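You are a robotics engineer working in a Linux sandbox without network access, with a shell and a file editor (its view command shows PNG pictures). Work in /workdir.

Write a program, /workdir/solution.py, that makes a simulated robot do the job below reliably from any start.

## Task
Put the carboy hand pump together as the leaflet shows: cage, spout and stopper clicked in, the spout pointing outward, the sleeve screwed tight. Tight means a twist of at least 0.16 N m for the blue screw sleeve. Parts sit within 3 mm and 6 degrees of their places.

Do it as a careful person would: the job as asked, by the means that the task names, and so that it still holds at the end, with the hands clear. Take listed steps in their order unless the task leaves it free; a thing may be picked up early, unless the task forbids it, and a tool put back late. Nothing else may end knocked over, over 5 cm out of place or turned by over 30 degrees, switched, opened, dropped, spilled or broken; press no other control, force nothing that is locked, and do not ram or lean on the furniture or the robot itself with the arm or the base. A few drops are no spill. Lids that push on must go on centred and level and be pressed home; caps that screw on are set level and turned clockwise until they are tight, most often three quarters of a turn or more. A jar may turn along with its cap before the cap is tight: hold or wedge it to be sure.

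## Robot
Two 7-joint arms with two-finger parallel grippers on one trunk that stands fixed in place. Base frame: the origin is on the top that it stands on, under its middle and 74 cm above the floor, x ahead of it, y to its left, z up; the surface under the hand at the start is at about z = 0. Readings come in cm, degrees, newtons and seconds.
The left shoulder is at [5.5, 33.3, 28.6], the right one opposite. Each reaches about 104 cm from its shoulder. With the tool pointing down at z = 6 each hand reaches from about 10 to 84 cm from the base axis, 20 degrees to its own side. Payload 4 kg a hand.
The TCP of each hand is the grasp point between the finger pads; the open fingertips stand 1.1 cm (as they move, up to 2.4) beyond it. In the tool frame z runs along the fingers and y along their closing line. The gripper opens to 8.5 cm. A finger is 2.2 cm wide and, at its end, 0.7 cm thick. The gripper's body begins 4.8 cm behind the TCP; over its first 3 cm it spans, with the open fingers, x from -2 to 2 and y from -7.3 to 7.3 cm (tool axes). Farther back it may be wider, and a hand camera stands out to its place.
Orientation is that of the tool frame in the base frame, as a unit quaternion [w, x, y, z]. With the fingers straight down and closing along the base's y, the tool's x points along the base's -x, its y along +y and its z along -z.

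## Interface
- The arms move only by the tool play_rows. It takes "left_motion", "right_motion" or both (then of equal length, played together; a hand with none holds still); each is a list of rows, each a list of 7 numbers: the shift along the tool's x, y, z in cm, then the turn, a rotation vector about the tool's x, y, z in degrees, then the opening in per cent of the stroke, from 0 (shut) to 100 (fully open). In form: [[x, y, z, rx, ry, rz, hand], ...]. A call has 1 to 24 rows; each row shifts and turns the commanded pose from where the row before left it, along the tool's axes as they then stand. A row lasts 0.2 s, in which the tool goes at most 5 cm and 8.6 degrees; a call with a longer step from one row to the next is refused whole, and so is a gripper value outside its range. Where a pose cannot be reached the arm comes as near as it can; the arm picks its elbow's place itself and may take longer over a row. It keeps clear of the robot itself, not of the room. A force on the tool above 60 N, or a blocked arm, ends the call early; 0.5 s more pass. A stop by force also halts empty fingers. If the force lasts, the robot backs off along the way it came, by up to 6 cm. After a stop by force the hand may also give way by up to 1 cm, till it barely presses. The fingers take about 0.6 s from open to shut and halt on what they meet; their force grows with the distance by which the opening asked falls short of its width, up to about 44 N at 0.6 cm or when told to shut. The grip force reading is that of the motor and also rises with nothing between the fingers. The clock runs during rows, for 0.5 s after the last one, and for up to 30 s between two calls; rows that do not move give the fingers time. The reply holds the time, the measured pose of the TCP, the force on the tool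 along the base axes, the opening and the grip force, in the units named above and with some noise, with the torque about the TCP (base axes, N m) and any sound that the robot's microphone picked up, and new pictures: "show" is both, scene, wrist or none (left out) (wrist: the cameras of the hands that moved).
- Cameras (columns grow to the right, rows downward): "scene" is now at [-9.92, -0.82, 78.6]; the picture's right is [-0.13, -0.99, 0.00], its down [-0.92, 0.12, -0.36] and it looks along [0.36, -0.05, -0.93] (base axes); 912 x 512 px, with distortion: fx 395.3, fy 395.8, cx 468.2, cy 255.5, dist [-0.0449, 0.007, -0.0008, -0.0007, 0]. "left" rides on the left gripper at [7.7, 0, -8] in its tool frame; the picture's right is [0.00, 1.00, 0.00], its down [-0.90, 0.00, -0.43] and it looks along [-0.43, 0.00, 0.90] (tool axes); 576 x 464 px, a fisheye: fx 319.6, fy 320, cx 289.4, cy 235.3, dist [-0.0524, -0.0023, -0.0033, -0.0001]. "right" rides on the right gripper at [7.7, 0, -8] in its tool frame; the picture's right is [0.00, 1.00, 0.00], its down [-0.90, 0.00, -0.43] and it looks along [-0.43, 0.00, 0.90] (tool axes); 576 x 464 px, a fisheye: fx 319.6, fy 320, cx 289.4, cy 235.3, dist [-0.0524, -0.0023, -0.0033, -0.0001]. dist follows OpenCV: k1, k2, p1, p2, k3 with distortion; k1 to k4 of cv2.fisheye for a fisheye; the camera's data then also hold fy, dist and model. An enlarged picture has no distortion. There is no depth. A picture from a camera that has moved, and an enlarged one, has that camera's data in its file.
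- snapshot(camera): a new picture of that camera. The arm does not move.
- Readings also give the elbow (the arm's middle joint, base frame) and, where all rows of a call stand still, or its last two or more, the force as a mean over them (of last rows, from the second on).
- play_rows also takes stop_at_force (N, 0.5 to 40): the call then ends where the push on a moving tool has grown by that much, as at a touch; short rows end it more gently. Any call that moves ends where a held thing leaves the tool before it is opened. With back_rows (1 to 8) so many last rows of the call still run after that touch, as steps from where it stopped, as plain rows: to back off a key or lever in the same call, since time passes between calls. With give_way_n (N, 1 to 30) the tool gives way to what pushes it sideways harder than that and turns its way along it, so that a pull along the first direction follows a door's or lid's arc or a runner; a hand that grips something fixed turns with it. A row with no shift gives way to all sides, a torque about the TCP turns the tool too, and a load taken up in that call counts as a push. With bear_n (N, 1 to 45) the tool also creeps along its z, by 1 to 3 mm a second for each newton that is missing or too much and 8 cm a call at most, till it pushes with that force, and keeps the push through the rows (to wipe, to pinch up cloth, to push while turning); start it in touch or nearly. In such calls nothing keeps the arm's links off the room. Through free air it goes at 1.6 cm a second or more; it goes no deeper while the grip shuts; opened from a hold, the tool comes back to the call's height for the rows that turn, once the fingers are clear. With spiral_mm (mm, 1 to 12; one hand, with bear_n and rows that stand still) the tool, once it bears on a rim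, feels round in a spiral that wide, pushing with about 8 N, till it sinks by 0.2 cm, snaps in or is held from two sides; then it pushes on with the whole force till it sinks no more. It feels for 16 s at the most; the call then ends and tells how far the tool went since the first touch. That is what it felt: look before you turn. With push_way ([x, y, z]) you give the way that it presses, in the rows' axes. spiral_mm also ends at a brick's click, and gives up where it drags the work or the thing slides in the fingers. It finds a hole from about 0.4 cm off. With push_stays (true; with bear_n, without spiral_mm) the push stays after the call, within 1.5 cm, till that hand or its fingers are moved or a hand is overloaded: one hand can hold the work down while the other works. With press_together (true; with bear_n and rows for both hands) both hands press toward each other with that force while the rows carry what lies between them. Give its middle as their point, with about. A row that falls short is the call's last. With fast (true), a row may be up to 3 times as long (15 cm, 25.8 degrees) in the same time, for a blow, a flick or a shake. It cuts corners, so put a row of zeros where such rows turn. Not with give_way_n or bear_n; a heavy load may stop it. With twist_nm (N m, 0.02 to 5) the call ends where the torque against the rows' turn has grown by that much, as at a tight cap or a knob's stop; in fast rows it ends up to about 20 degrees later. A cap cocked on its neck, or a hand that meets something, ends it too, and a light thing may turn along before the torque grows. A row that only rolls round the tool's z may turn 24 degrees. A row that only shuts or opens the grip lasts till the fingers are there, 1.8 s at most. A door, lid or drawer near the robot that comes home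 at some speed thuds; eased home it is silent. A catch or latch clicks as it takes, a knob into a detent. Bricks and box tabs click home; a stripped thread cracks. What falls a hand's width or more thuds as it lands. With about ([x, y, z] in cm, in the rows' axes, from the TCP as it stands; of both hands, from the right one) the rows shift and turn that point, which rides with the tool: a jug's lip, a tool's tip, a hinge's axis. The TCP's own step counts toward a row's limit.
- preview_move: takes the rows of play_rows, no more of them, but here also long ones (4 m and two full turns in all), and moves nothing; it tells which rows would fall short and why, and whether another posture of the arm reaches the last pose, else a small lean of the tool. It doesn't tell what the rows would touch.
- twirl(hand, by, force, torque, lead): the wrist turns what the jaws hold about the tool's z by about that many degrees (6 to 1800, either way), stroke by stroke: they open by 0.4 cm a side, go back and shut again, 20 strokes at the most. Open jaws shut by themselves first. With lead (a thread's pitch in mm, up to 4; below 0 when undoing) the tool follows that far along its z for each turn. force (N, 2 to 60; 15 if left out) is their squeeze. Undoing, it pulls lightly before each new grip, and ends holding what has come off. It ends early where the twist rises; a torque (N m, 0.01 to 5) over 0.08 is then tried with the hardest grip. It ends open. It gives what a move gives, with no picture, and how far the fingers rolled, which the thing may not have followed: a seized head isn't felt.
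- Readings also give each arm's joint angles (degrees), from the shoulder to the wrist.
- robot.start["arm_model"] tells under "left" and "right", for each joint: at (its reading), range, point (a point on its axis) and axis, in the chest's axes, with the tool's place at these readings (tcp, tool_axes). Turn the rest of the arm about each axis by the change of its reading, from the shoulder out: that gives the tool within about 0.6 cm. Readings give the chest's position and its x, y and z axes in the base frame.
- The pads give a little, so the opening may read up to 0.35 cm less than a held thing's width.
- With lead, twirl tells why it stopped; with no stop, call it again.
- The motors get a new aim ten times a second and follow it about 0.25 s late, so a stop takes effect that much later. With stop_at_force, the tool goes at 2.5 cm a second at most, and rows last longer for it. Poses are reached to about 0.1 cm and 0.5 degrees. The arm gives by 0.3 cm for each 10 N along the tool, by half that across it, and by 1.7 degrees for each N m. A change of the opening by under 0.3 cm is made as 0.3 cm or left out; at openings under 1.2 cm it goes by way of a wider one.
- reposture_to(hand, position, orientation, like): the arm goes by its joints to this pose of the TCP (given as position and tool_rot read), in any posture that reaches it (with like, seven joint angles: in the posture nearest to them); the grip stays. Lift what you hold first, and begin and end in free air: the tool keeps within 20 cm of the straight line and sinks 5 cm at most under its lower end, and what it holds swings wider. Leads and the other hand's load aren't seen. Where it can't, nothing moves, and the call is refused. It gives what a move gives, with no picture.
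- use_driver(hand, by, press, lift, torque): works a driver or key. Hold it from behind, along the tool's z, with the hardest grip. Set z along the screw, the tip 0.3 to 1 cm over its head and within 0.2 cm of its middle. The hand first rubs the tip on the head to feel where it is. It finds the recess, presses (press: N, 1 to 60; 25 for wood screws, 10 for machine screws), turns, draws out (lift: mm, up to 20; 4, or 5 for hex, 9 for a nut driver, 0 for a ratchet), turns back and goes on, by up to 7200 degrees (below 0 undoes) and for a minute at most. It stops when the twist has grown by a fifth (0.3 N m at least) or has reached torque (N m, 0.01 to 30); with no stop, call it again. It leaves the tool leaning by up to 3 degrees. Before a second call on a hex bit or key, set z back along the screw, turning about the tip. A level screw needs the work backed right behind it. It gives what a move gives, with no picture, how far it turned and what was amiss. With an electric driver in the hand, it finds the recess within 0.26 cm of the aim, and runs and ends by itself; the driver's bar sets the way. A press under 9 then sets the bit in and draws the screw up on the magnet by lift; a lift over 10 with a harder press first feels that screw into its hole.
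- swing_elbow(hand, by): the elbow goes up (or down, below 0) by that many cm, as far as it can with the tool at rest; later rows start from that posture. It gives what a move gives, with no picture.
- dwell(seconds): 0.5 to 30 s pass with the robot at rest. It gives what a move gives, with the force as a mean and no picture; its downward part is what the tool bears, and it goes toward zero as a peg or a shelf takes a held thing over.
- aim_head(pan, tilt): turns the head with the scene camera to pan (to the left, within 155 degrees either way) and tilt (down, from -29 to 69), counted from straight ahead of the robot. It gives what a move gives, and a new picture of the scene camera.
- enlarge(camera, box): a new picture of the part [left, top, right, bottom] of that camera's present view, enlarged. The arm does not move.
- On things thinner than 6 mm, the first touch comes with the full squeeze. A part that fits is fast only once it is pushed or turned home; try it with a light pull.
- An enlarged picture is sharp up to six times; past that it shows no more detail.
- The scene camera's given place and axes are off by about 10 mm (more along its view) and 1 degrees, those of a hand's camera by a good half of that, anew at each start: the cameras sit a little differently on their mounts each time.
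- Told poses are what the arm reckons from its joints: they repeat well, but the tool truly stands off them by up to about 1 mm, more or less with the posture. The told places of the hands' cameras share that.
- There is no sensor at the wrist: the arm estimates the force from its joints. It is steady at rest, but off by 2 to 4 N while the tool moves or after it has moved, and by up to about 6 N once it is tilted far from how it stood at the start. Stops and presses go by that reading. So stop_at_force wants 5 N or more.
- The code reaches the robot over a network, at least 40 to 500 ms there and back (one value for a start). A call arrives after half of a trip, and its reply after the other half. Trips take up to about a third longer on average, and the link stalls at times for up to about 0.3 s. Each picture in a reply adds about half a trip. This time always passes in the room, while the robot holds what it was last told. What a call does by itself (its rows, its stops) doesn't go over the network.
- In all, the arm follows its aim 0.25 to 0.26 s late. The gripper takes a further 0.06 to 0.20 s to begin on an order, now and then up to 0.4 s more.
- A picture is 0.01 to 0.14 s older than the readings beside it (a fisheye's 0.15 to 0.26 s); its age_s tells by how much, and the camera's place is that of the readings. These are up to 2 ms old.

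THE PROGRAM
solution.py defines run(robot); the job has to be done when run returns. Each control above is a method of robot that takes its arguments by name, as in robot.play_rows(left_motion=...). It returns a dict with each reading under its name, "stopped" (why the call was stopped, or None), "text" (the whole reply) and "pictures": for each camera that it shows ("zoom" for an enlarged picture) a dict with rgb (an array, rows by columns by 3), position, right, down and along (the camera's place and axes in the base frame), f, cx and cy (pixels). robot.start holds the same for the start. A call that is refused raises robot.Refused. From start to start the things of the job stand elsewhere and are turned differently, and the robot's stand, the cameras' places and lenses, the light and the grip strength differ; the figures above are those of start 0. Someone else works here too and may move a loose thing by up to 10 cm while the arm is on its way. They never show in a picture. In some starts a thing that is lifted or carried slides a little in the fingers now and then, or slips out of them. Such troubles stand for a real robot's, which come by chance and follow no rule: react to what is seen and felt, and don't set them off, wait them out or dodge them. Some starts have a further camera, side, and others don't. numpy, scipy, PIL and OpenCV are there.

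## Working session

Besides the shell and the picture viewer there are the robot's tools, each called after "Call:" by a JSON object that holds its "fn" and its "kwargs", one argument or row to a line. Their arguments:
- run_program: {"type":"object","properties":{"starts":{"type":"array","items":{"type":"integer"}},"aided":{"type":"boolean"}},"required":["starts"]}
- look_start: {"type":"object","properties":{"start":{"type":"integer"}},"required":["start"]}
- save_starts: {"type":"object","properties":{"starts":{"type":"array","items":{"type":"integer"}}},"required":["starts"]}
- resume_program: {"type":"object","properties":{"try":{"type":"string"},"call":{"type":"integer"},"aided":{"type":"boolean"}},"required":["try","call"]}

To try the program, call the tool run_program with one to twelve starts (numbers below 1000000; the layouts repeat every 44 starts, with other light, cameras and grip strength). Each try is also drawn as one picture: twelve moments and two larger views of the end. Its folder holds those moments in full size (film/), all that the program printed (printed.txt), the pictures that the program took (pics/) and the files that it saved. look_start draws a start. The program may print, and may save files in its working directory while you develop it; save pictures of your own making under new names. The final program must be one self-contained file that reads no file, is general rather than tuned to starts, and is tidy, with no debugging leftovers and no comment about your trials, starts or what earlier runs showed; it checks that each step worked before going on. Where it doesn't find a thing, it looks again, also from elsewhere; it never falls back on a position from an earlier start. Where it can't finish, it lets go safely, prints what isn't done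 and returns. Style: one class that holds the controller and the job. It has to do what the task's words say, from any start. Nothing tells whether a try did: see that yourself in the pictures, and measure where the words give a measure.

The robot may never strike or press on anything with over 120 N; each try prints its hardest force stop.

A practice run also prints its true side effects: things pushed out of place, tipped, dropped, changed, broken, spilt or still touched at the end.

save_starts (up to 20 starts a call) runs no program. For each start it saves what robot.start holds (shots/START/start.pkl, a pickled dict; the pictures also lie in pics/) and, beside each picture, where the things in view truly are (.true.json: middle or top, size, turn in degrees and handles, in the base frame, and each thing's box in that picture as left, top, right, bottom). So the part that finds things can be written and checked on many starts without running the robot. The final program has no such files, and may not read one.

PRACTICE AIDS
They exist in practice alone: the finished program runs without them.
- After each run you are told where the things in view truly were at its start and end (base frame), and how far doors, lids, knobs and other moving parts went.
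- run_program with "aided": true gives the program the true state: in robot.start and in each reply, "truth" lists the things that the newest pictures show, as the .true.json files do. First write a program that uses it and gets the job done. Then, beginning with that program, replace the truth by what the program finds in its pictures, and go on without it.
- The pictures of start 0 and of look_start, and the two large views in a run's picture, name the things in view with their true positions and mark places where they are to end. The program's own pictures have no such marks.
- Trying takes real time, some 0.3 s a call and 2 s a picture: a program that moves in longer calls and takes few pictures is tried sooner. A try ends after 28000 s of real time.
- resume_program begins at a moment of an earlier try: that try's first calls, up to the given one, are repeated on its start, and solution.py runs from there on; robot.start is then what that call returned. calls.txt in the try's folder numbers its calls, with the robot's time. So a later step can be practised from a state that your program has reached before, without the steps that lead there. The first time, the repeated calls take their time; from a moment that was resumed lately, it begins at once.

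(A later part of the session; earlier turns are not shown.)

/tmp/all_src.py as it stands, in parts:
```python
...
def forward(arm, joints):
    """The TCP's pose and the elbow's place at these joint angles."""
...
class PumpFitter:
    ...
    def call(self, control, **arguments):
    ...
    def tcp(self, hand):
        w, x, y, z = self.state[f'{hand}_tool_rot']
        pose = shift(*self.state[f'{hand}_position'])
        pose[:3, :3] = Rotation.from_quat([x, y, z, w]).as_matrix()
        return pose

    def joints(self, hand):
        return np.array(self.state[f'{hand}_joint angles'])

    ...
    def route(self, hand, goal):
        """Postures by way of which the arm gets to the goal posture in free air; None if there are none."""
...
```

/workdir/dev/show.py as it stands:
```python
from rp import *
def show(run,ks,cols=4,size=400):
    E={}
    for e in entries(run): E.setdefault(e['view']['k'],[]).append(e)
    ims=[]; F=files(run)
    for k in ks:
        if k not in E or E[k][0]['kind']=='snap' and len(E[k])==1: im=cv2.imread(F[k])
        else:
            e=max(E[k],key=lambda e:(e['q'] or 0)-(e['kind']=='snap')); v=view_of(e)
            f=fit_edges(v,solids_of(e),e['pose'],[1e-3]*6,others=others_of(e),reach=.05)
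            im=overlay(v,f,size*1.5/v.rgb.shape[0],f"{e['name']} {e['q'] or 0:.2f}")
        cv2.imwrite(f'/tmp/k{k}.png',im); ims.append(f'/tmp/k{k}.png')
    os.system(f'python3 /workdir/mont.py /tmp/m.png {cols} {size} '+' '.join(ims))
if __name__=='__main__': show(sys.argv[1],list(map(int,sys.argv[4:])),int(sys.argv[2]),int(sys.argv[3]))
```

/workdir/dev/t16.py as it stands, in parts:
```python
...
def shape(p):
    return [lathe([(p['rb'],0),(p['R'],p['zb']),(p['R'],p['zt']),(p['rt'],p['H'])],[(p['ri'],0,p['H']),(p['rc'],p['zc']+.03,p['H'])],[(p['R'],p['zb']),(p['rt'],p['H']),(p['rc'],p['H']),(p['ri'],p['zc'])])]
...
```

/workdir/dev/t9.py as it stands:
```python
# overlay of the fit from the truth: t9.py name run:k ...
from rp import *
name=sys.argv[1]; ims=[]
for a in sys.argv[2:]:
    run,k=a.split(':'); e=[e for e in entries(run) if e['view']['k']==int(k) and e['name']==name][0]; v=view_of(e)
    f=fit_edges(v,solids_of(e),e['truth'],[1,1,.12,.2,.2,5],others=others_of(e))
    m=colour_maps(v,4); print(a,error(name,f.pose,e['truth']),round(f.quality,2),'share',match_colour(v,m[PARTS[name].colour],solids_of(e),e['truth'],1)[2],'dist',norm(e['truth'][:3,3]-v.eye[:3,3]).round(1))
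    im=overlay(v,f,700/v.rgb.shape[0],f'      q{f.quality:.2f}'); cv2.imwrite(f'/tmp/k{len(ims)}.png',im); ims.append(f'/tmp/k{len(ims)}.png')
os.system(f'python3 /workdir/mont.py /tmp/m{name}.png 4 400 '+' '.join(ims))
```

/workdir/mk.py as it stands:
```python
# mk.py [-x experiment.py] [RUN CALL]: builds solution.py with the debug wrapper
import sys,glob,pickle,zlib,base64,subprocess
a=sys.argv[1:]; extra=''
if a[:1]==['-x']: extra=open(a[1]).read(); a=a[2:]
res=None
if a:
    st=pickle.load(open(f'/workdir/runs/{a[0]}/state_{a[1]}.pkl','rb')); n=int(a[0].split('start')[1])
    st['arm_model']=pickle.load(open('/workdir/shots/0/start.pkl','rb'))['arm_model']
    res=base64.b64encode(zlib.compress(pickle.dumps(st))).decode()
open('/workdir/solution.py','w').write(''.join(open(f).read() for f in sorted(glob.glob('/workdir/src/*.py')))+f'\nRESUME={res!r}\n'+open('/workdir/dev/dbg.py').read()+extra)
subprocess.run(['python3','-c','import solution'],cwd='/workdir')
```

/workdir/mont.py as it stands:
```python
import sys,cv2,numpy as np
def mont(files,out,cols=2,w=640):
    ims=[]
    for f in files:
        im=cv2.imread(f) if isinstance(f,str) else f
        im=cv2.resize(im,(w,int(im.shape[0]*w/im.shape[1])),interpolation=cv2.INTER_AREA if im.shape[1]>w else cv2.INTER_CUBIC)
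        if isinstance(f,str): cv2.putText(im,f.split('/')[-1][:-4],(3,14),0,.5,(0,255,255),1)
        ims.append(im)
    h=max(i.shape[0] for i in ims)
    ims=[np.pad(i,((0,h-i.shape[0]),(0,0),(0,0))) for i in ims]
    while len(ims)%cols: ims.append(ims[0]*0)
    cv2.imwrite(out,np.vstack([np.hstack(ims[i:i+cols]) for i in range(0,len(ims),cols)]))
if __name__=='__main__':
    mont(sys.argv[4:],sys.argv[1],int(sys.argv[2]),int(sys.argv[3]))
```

View /workdir/runs/023_start26/film.png

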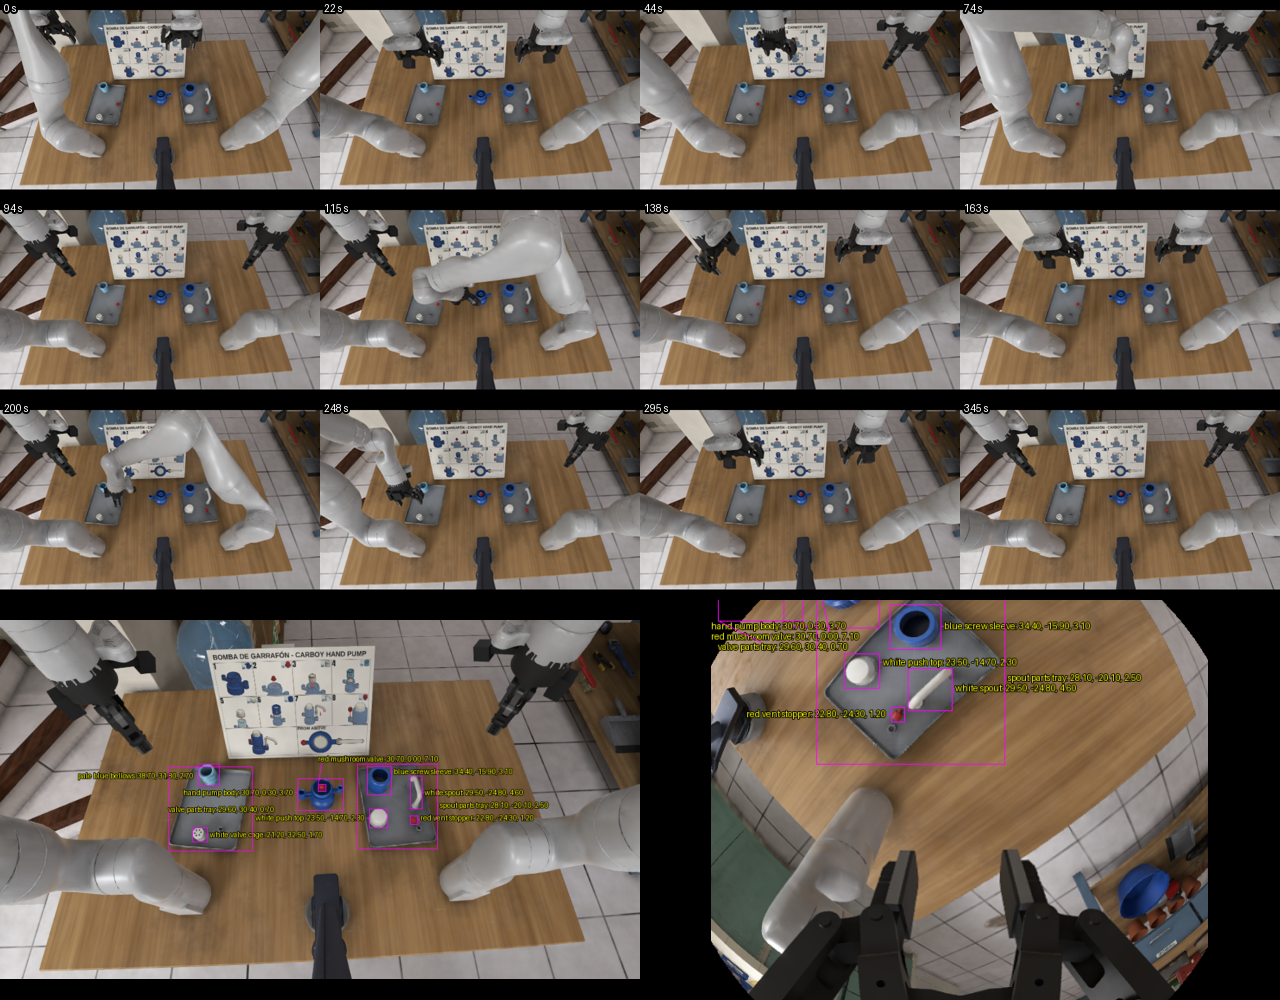

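```bash
cd /workdir/dev; python3 show.py 023_start26 3 450 27 48 49; cp /tmp/m.png /tmp/a.png;  for r in 0 3 4 6 7 9 18; do grep -E "see#.* cage 1 " ../runs/023_start$r/log.txt | head -1 | sed "s/.*see#\([0-9]*\).*/023_start$r:\1/"; done | xargs python3 t9.py cage 023_start26:48; python3 -c "
import cv2,numpy as np
a=cv2.imread('/tmp/a.png');b=cv2.imread('/tmp/mcage.png');a=cv2.resize(a,(b.shape[1],a.shape[0]*b.shape[1]//a.shape[1]));cv2.imwrite('/tmp/m.png',np.vstack([a,b]))"
```

```text
023_start26:48 [ 0.03  0.1  -0.04  0.04] 0.95 share 0.3598959384369234 dist 19.9
023_start0:57 [-0.07  0.04  0.    0.02] 0.97 share 0.3968436416460978 dist 16.0
023_start3:55 [-0.04 -0.01  0.04  0.04] 0.96 share 0.5169501385143058 dist 19.2
023_start4:74 [0.08 0.01 0.05 0.04] 0.96 share 0.7409619805733325 dist 19.0
023_start6:57 [0.04 0.16 0.03 0.04] 0.97 share 0.37405669084433635 dist 16.0
023_start7:60 [-0.08  0.02  0.01  0.07] 0.93 share 0.46013766745018864 dist 17.8
023_start9:53 [-0.01 -0.06  0.01  0.02] 0.97 share 0.43456006300341715 dist 15.6
023_start18:55 [-0.09  0.05  0.07  0.06] 0.91 share 0.5008531582408161 dist 18.0
```

View /tmp/m.png

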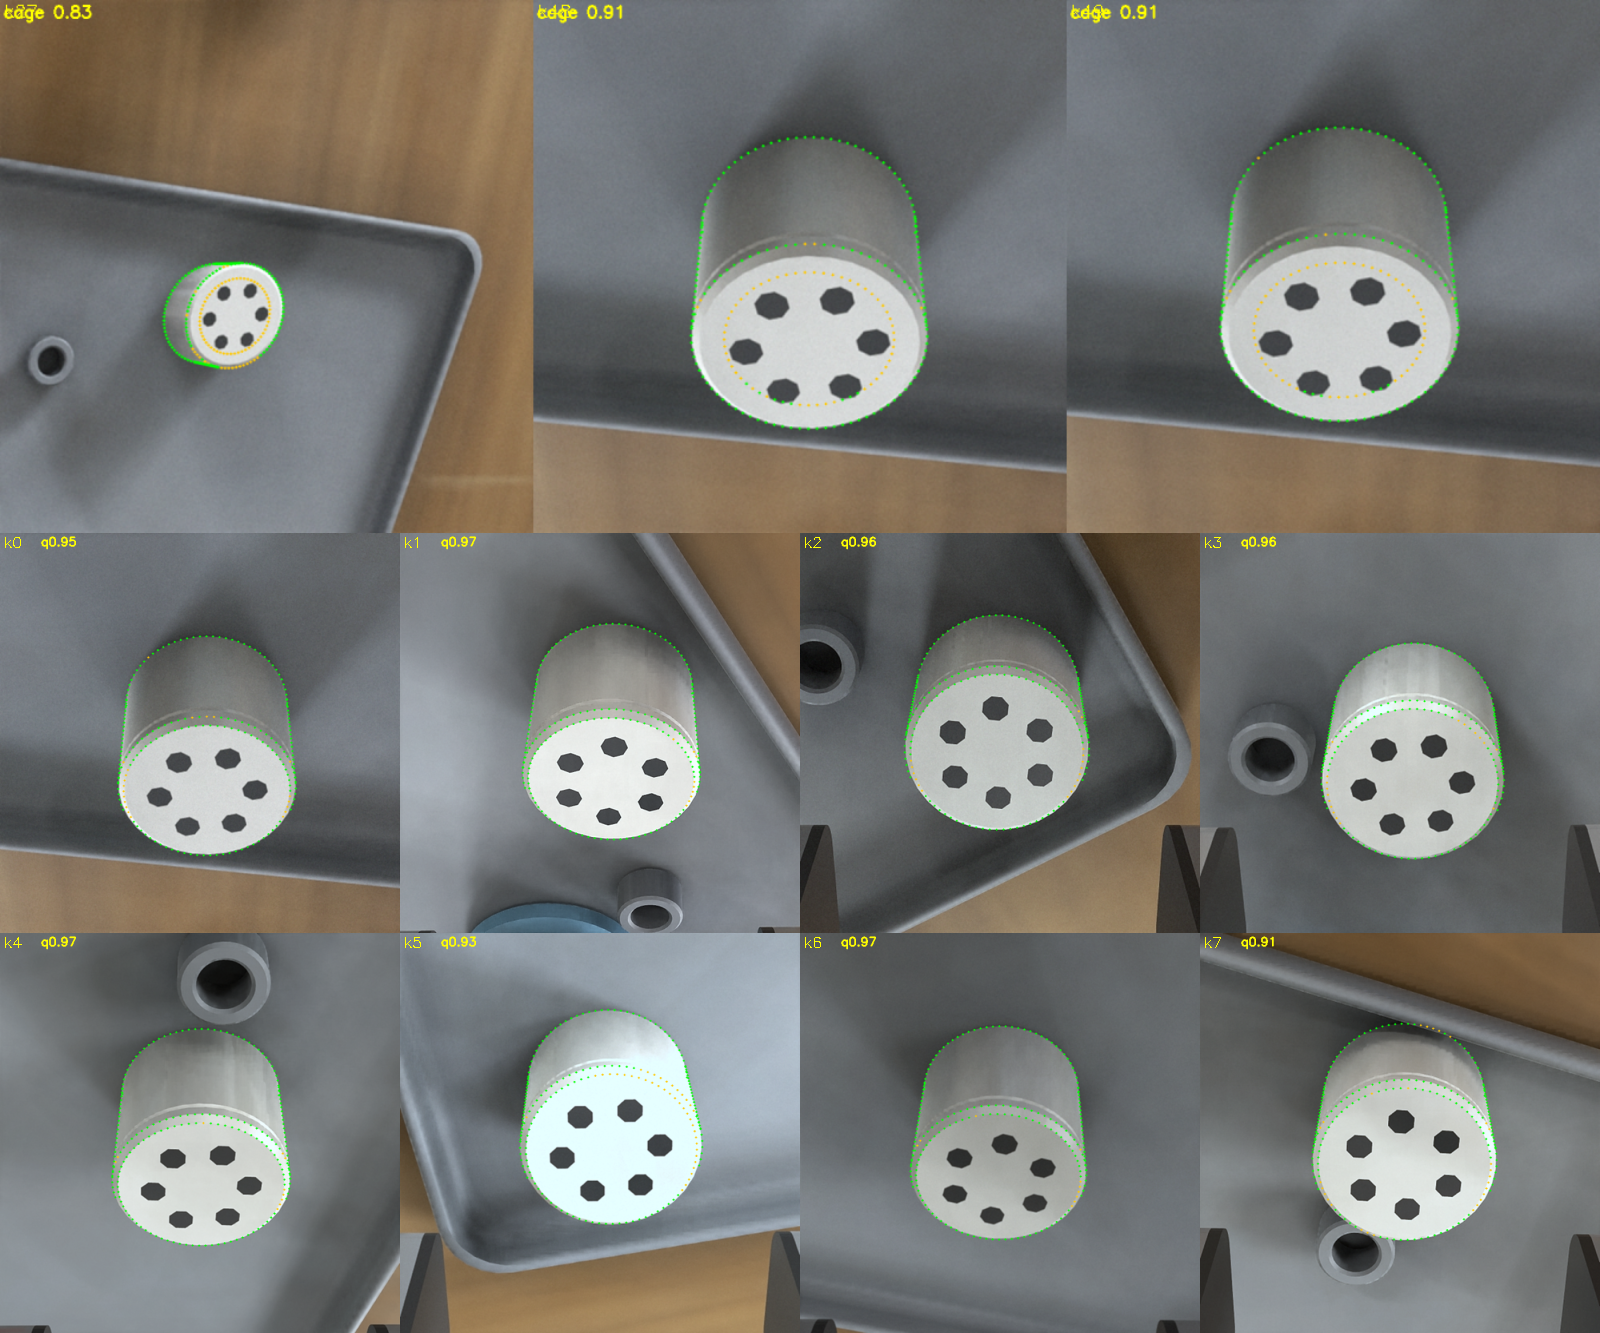

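```bash
cd /workdir/dev; W=190 ../lg 023_start7 346 400 "XXX|held#" | head -30; grep -E "spout|leaflet" ../runs/023_start7/log.txt | head -12 | cut -c1-170;  W=190 ../lg 023_start18 407 535 "XXX|held#|route" | tail -42
```

```text
[346] SEAT#102 sleeve [0.06 0. 0.12 0.18 -0.25 -0.] q 0.76 share 0.80 ('true', ([0. , 0.01, 8.7]), 0, 'yaw', -22.0, 'bodytilt', 0)
[346] STEP spout
[346] PLAN spout 45 None 46.9s
[346] PLAN spout 45 None 46.1s
[346] PRINT spout: there is no way to take the spout
[346] SETBACK
[349] glide left off [0.01 0.03 -1.06] F [0.9 -0.8 -3.2] w 3.6
[354] STEP spout
[354] route left [28.01 32.88 36.] [0 -13 0 108 0 85 50] 3 0.1s
[359] route right [73.43 -2.79 14.93] [20 60 0 38 -10 70 -138] 2 0.1s
[362] see#103 r spout 1 [73.51 -3.84 0.16] yaw 83 lean 0 q 0.56 share 0.60 sc 7.0 err [0.1 0.08 -0.34 0.24]
[362] PLAN spout 57 ('right', 'cost 3.4 pitch 15', ([-0.14, 0. , 6.85]), None, 7) 0.8s
[362] PICK spout right open 2.5 pitch 15 lean 15
[363] route right [73.46 -3.87 13.16] [18 66 0 28 -14 80 68] 2 0.0s
[367] see#104 r spout 1 [73.49 -3.86 0.2] yaw 84 lean 0 q 0.61 share 0.73 sc 3.9 err [0.07 0.07 -0.3 0.9]
[367] see#104 r spout 72 [73.47 -3.95 0.56] yaw 84 lean 0 q 0.91 share 0.33 sc 11.7 err [0.06 -0.02 0.06 0.71]
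[372] route right [51.35 -2.47 16.16] [37 31 0 95 8 40 -26] 2 0.2s
[376] see#106 r body 1 [46.09 -3.97 -0.] yaw 14 lean 0 q 0.84 share 0.26 sc 3.5 err [-0.11 -0.07 -0. -1.27]
[377] route left [37.52 -7.55 10.79] [73 46 0 90 42 62 51] 3 0.3s
[383] see#107 l body 1 [46.28 -3.89 0.06] yaw 15 lean 0 q 0.75 share 0.70 sc 39.8 err [0.08 0.02 0.06 -0.28]
[388] see#108 r body 1 [46.04 -3.48 0.05] yaw 20 lean 0 q 0.84 share 0.14 sc 20.0 err [-0.07 0.06 0.05 -0.47]
[392] glide right off [0.05 0.02 0.04] F [-1.6 -1.2 -1.3] w 1.19
[393] glide right STOP off [0.05 0.04 0.67] F [-0.3 -0.8 2.2] w 1.19
[394] bear right 12 {} moved [0.05 0.06 -0.09] F [-0.5 -3.4 12.6] other [3.2 -1.5 1.]
[395] play_rows {'bear_n': 18} ['heard: snap']
[395] bear right 18 {} moved [0. 0.01 -0.09] F [-0.8 -4.8 18.2] other [4.1 -1.1 2.1]
[396] glide right off [-0.05 -0.02 -0.53] F [0.2 -4.1 10.2] w 1.19
[398] glide right off [-0.02 -0.03 -0.57] F [-0.1 0.1 0.3] w 2.17
[10] leaflet (array([43.5, 14.5]), 81) trays [(array([27., -1.]), 86), (array([68., -2.]), 90)] [([44.9, 23.6], 0.0), ([27.0, -0.6], -4.0), ([68.9, -1.5], -6.0)]
[56] leaflet (array([44., 15.]), 81) trays [(array([26.5, -0.5]), 86), (array([68.5, -1.5]), 84)] [([44.9, 23.6], 0.0), ([27.0, -0.6], -4.0), ([68.9, -1.5], -6.0)]
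[73] see#32 l spout 72 [73.19 -4.41  0.5 ] yaw 84 lean 0 q 0.75 share 0.48 sc 14.5 err [-0.22 -0.49 -0.    0.78]
[78] see#37 l spout 72 [73.18 -4.42  0.5 ] yaw 84 lean 0 q 0.75 share 0.50 sc 14.9 err [-0.24 -0.5  -0.    0.93]
[86] see#45 r spout 72 [73.53 -3.66  0.49] yaw 84 lean 0 q 0.79 share 0.49 sc 16.5 err [ 0.11  0.27 -0.01  0.86]
[88] see#47 r spout 72 [74.09 -3.47  0.11] yaw 84 lean 0 q 0.80 share 0.52 sc 16.8 err [ 0.67  0.46 -0.39  1.06]
[89] see#48 r spout 72 [74.08 -3.48  0.11] yaw 84 lean 0 q 0.79 share 0.50 sc 16.1 err [ 0.67  0.45 -0.39  1.1 ]
[90] see#49 l spout 72 [73.71 -4.65  0.1 ] yaw 83 lean 0 q 0.77 share 0.45 sc 15.5 err [ 0.29 -0.73 -0.4  -0.09]
[91] see#50 r spout 72 [74.08 -3.47  0.11] yaw 84 lean 0 q 0.80 share 0.52 sc 17.0 err [ 0.66  0.45 -0.39  1.01]
[346] STEP spout
[346] PLAN spout 45 None 46.9s
[346] PLAN spout 45 None 46.1s
[415] PLAN stopper 44 ('left', 'cost 6.5 pitch 60', ([-2.23, 0. , 2.24]), ([0., 0., 30.]), 5) 106.0s
[415] PICK stopper left open 2.5 pitch 90 lean 30
[423] see#109 l stopper 1 [22.95 -22.64 1.27] yaw -75 lean 90 q 0.90 share 0.69 sc 5.3 err [0.1 -0. 0.08] tilt 90/90
[441] glide left off [0.01 0.01 0.03] F [-0.1 -0.9 -0.6] w 1.19
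[442] glide left off [0.02 -0.07 0.18] F [0.8 0. 2.1] w 1.19
[445] see#112 l stopper 1 [20.93 -19.9 1.23] yaw -1 lean 90 q 0.90 share 0.92 sc 5.0 err [0.03 -0.02 0.03] tilt 90/90
[445] see#112 l stopper 26 [20.93 -19.9 1.23] yaw -1 lean 90 q 0.90 share 0.90 sc 5.0 err [0.03 -0.02 0.03] tilt 90/90
[445] PUT [21. -20. 1.2] 90
[445] PLAN stopper 44 ('left', 'cost 6.4 pitch 60', ([-2.23, 0. , 2.24]), ([0., 0., 30.]), 5) 106.0s
[450] see#113 l body 1 [26.18 4.08 0.12] yaw -106 lean 0 q 0.75 share 0.86 sc 70.5 err [-0.03 -0.02 0.12 0.01]
[456] glide left off [-0.01 -0.04 -0.05] F [0.8 -1.4 -2.6] w 5.97
[459] see#114 l body 1 [26.27 3.93 0.02] yaw -76 lean 0 q 0.73 share 0.88 sc 66.7 err [0.07 -0.08 0.02 -0.06]
[459] see#114 l body 24 [26.27 3.93 0.02] yaw -76 lean 0 q 0.73 share 0.84 sc 66.5 err [0.07 -0.08 0.02 -0.06]
[459] MOVED [0.17 -0.17 -0.11 -0.19 -0.03 -0.4]
[459] PLAN stopper 44 ('left', 'cost 5.1 pitch 60', ([-2.23, 0. , 2.24]), None, 5) 2.4s
[459] PICK stopper left open 2.9 pitch 60 lean 30
[465] see#115 l stopper 1 [20.93 -19.91 1.23] yaw -1 lean 90 q 0.83 share 0.86 sc 5.2 err [0.03 -0.03 0.03] tilt 90/90
[479] see#117 l body 1 [26.23 3.95 0.01] yaw -76 lean 0 q 0.83 share 0.67 sc 50.0 err [0.03 -0.05 0.01 0.06]
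[484] see#118 r body 1 [26.16 4.09 0.03] yaw -76 lean 0 q 0.75 share 0.80 sc 52.5 err [-0.04 0.09 0.03 -0.1]
[489] see#119 l body 1 [26.31 3.95 0.04] yaw -75 lean 0 q 0.84 share 0.81 sc 43.2 err [0.12 -0.05 0.04 0.02]
[493] glide left STOP off [-0.05 0.04 1.19] F [0.6 0.9 -3.] w 1.57
[496] see#121 l body 1 [26.26 3.94 0.06] yaw -75 lean 0 q 0.83 share 0.81 sc 44.9 err [0.06 -0.06 0.06 -0.12]
[500] glide left STOP off [0.01 -0. 1.24] F [0.1 -0.2 -2.2] w 1.57
[501] bear left 9 {'spiral_mm': 3} moved [0.19 -0.04 -0.55] F [0.8 5.3 4.6] other [-1.2 -2.6 -0.5]
[503] glide left off [0.05 -0.18 -0.34] F [-0.7 0.6 -3.6] w 2.57
[507] see#123 l body 1 [26.33 3.94 0.06] yaw -76 lean 0 q 0.87 share 0.78 sc 44.0 err [0.13 -0.06 0.06 0.23]
[508] SEAT#124 stopper [-0.02 -0.01 0.15 0.35 -0.27 -0.] q 0.97 share 0.60 ('true', ([-4.82, 0.07, 5.9]), 0, 'yaw', 147.0, 'bodytilt', 0)
[508] PLAN stopper 6 ('left', 'cost 2.0 pitch 20', ([-0.81, 0. , 5.03]), None, 5) 3.1s
[514] see#125 r body 1 [26.17 4.06 0.05] yaw -76 lean 0 q 0.75 share 0.82 sc 52.9 err [-0.03 0.05 0.05 0.2]
[522] see#126 l body 1 [26.27 3.95 0.05] yaw -76 lean 0 q 0.78 share 0.64 sc 44.8 err [-0.03 -0.05 0.05 0.32]
[525] glide left off [-0.13 0.04 -0.02] F [-1. -0.7 -0.1] w 0.0
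[526] glide left STOP off [0.05 0.02 0.77] F [0.4 -0.3 0.3] w 0.0
[527] bear left 12 {} moved [0.14 0.01 -0.07] F [1.2 1.5 10.4] other [-1.6 0.3 1.7]
[528] bear left 18 {} moved [0.09 0.07 -0.17] F [1.4 3.7 19.4] other [-1.9 0.4 2.1]
[529] bear left 24 {} moved [0. -0.01 -0.01] F [0.1 3.3 23.3] other [-1.9 0.3 2.8]
[530] bear left 30 {} moved [0. 0. -0.02] F [-0.6 3.9 29.8] other [-2.2 0.2 3.7]
[531] bear left 36 {} moved [0. -0.01 -0.01] F [-0.9 4.1 36.] other [-2.4 0.3 4.3]
[532] bear left 42 {} moved [0. -0.01 -0.01] F [0.1 4.6 42.] other [-2.5 0.5 4.9]
[533] REFUSED play_rows was refused: 48 is not a number from 1 to 45
[533] PRINT stopper: play_rows was refused: 48 is not a number from 1 to 45
[533] SETBACK
[535] glide left off [-0.2 -0.29 -1.55] F [-1.8 0. -1.1] w 1.0
```

```bash
cd /workdir; cat > dev/x_flip.py <<'EOF'
class Trial(Debug):
    def hop(s,hand,j):
        j=np.array(j,float); T=forward(s.arms[hand],j)[0]; x,y,z,w=Rotation.from_matrix(T[:3,:3]).as_quat().tolist()
        try:
            r=s.call('reposture_to',hand=hand,position=T[:3,3].tolist(),orientation=[w,x,y,z],like=j.tolist()); print('ok',j.round(),s.joints(hand).round(),T[:3,3],r['stopped']); return True
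        except Setback as e: print('NO',j.round(),T[:3,3],e)
    def work(s):
        h='right'; j=s.joints(h); print(j,s.tcp(h),s.joints('left'),s.state['right_elbow'])
        goal=np.array([79,52,0,136,-135,-54,-7.]); p=s.route(h,goal); print(p)
        for share in (.5,.35,.2,.1):
            if s.hop(h,j+share*(p[1]-j)): break
        j=s.joints(h)
        for q in np.linspace(j,p[1],5)[1:]: s.hop(h,q)
EOF
python3 mk.py -x dev/x_flip.py 023_start4 500
```

```text
(no output)
```

Call:
{"fn": "resume_program", "kwargs": {
  "try": "023_start4",
  "call": 499,
  "aided": true
}}

```text
start 4: the program ran to its end; ended at 972 s after 5 calls; force stops 0; side effects: cp vent is still touched; picture: runs/025_start4/film.png
truly, at the start (base frame, cm): hand pump body middle [24.5, -6.9, 3.7], turned -159.0 degrees; red mushroom valve middle [30.0, 20.3, 1.4], turned 172.0 degrees; pale blue bellows middle [30.2, 9.2, 2.7], turned -91.0 degrees; white push top middle [28.2, -25.5, 2.3], turned 159.0 degrees; white valve cage middle [23.0, 12.1, 1.7], turned 19.0 degrees; blue screw sleeve middle [36.5, -26.6, 3.1], turned -90.0 degrees; white spout middle [31.2, -35.2, 4.6], turned 0.0 degrees; red vent stopper middle [24.3, -33.9, 1.2], turned 57.0 degrees; hand pump leaflet middle [54.8, -6.2, 13.3], turned -94.0 degrees; valve parts tray middle [28.2, 14.8, 0.7], turned -78.0 degrees; spout parts tray middle [30.0, -30.4, 2.5], turned -90.0 degrees
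truly, at the end (base frame, cm): hand pump body middle [24.4, -6.1, 3.7], turned 79.0 degrees; red mushroom valve middle [24.3, -6.5, 7.1], turned 13.0 degrees; pale blue bellows middle [24.4, -6.5, 8.3], turned 33.0 degrees; white push top middle [24.4, -6.5, 11.7], turned 72.0 degrees; white valve cage middle [24.4, -6.5, 7.3], turned 113.0 degrees; blue screw sleeve middle [24.4, -6.5, 8.7], turned -86.0 degrees; white spout middle [26.1, 1.9, 8.5], turned 78.0 degrees; red vent stopper middle [43.7, 2.7, 19.6], turned 172.0 degrees; hand pump leaflet middle [54.8, -6.2, 13.3], turned -94.0 degrees; valve parts tray middle [28.2, 14.8, 0.7], turned -78.0 degrees; spout parts tray middle [30.0, -30.4, 2.5], turned -90.0 degrees
truly, parts that move: carboy pump slides from 0 (shut) to 30 (open) mm: -0 at the start, -0 to -0 on the way, -0 at the end
[500] [ 43.   20.2   1.4 125.2 -68.7   2.3  -0.1] [[ 0.86 -0.33  0.39 42.24]
 [-0.48 -0.78  0.39  0.85]
 [ 0.18 -0.53 -0.83 16.44]
 [ 0.    0.    0.    1.  ]] [  0.6 -12.7   0.4 107.6   0.1  85.3  49.8] [16.99, -23.5, 68.1]
[500] [array([ 43. ,  20.2,   1.4, 125.2, -68.7,   2.3,  -0.1]), array([ 79.01,  18.08,  46.06, 120.64, -55.31,  20.17, -16.19]), array([  79.16,   24.86,   -0.  ,  134.43, -144.02,  -76.12,   13.45]), array([  79.,   52.,    0.,  136., -135.,  -54.,   -7.])]
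[501] ok [ 61.  19.  24. 123. -62.  11.  -8.] [ 62.  19.  25. 123. -62.  12.  -8.] [42.75  1.62 18.41] None
[502] ok [ 66.  19.  30. 122. -60.  14. -10.] [ 67.  19.  31. 122. -61.  14. -10.] [42.75  1.74 19.11] None
[503] ok [ 70.  19.  35. 122. -59.  16. -12.] [ 70.  18.  34. 122. -58.  16. -14.] [42.78  1.78 19.87] None
[504] ok [ 75.  18.  41. 121. -57.  18. -14.] [ 72.  18.  37. 121. -54.  17. -17.] [42.77  1.78 20.68] None
[505] ok [ 79.  18.  46. 121. -55.  20. -16.] [ 77.  18.  44. 121. -53.  19. -18.] [42.72  1.73 21.55] None
```

```bash
cd /workdir; python3 - <<'EOF'
import re
s=open('dev/x_flip.py').read()
s=s[:s.index("        h='right'")]+"""        h='right'; j=s.joints(h); b=np.array([79.17,24.86,0,134.45,-144.03,-76.1,13.43])
        for share in (.5,1,.4,.25,.15):
            if s.hop(h,j+share*(b-j)): break
        j=s.joints(h)
        for q in np.linspace(j,b,5)[1:]: s.hop(h,q)
"""
open('dev/x_flip.py','w').write(s)
EOF
python3 mk.py -x dev/x_flip.py 023_start4 500
```

```text
(no output)
```

Call:
{"fn": "resume_program", "kwargs": {
  "try": "023_start4",
  "call": 499,
  "aided": true
}}

```text
start 4: the program ran to its end; ended at 973 s after 5 calls; force stops 0; side effects: cp vent is still touched; picture: runs/026_start4/film.png
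truly, at the start (base frame, cm): hand pump body middle [24.5, -6.9, 3.7], turned -159.0 degrees; red mushroom valve middle [30.0, 20.3, 1.4], turned 172.0 degrees; pale blue bellows middle [30.2, 9.2, 2.7], turned -91.0 degrees; white push top middle [28.2, -25.5, 2.3], turned 159.0 degrees; white valve cage middle [23.0, 12.1, 1.7], turned 19.0 degrees; blue screw sleeve middle [36.5, -26.6, 3.1], turned -90.0 degrees; white spout middle [31.2, -35.2, 4.6], turned 0.0 degrees; red vent stopper middle [24.3, -33.9, 1.2], turned 57.0 degrees; hand pump leaflet middle [54.8, -6.2, 13.3], turned -94.0 degrees; valve parts tray middle [28.2, 14.8, 0.7], turned -78.0 degrees; spout parts tray middle [30.0, -30.4, 2.5], turned -90.0 degrees
truly, at the end (base frame, cm): hand pump body middle [24.4, -6.1, 3.7], turned 79.0 degrees; white push top middle [24.4, -6.5, 11.7], turned 72.0 degrees; blue screw sleeve middle [24.4, -6.5, 8.7], turned -86.0 degrees; white spout middle [26.1, 1.9, 8.5], turned 78.0 degrees; red vent stopper middle [25.9, -29.6, 20.7], turned 107.0 degrees; spout parts tray middle [30.0, -30.4, 2.5], turned -90.0 degrees; hand pump leaflet middle [54.8, -6.2, 13.3], turned -94.0 degrees; valve parts tray middle [28.2, 14.8, 0.7], turned -78.0 degrees
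[501] ok [  61.   23.    1.  130. -106.  -37.    7.] [  60.   23.   -1.  130. -106.  -38.    6.] [40.03 -9.06 15.35] None
[502] ok [  65.   23.   -1.  131. -115.  -47.    8.] [  63.   23.   -2.  131. -115.  -48.    8.] [ 37.31 -13.6   15.73] None
[503] ok [  69.   24.   -0.  132. -125.  -57.   10.] [  68.   24.   -2.  132. -124.  -57.    9.] [ 33.79 -18.44  16.85] None
[504] ok [  74.   24.   -0.  133. -134.  -66.   12.] [  73.   24.   -2.  133. -134.  -67.   11.] [ 29.6  -23.27  18.86] None
[505] ok [  79.   25.    0.  134. -144.  -76.   13.] [  78.   25.   -2.  134. -144.  -77.   13.] [ 24.89 -27.74  21.83] None
```

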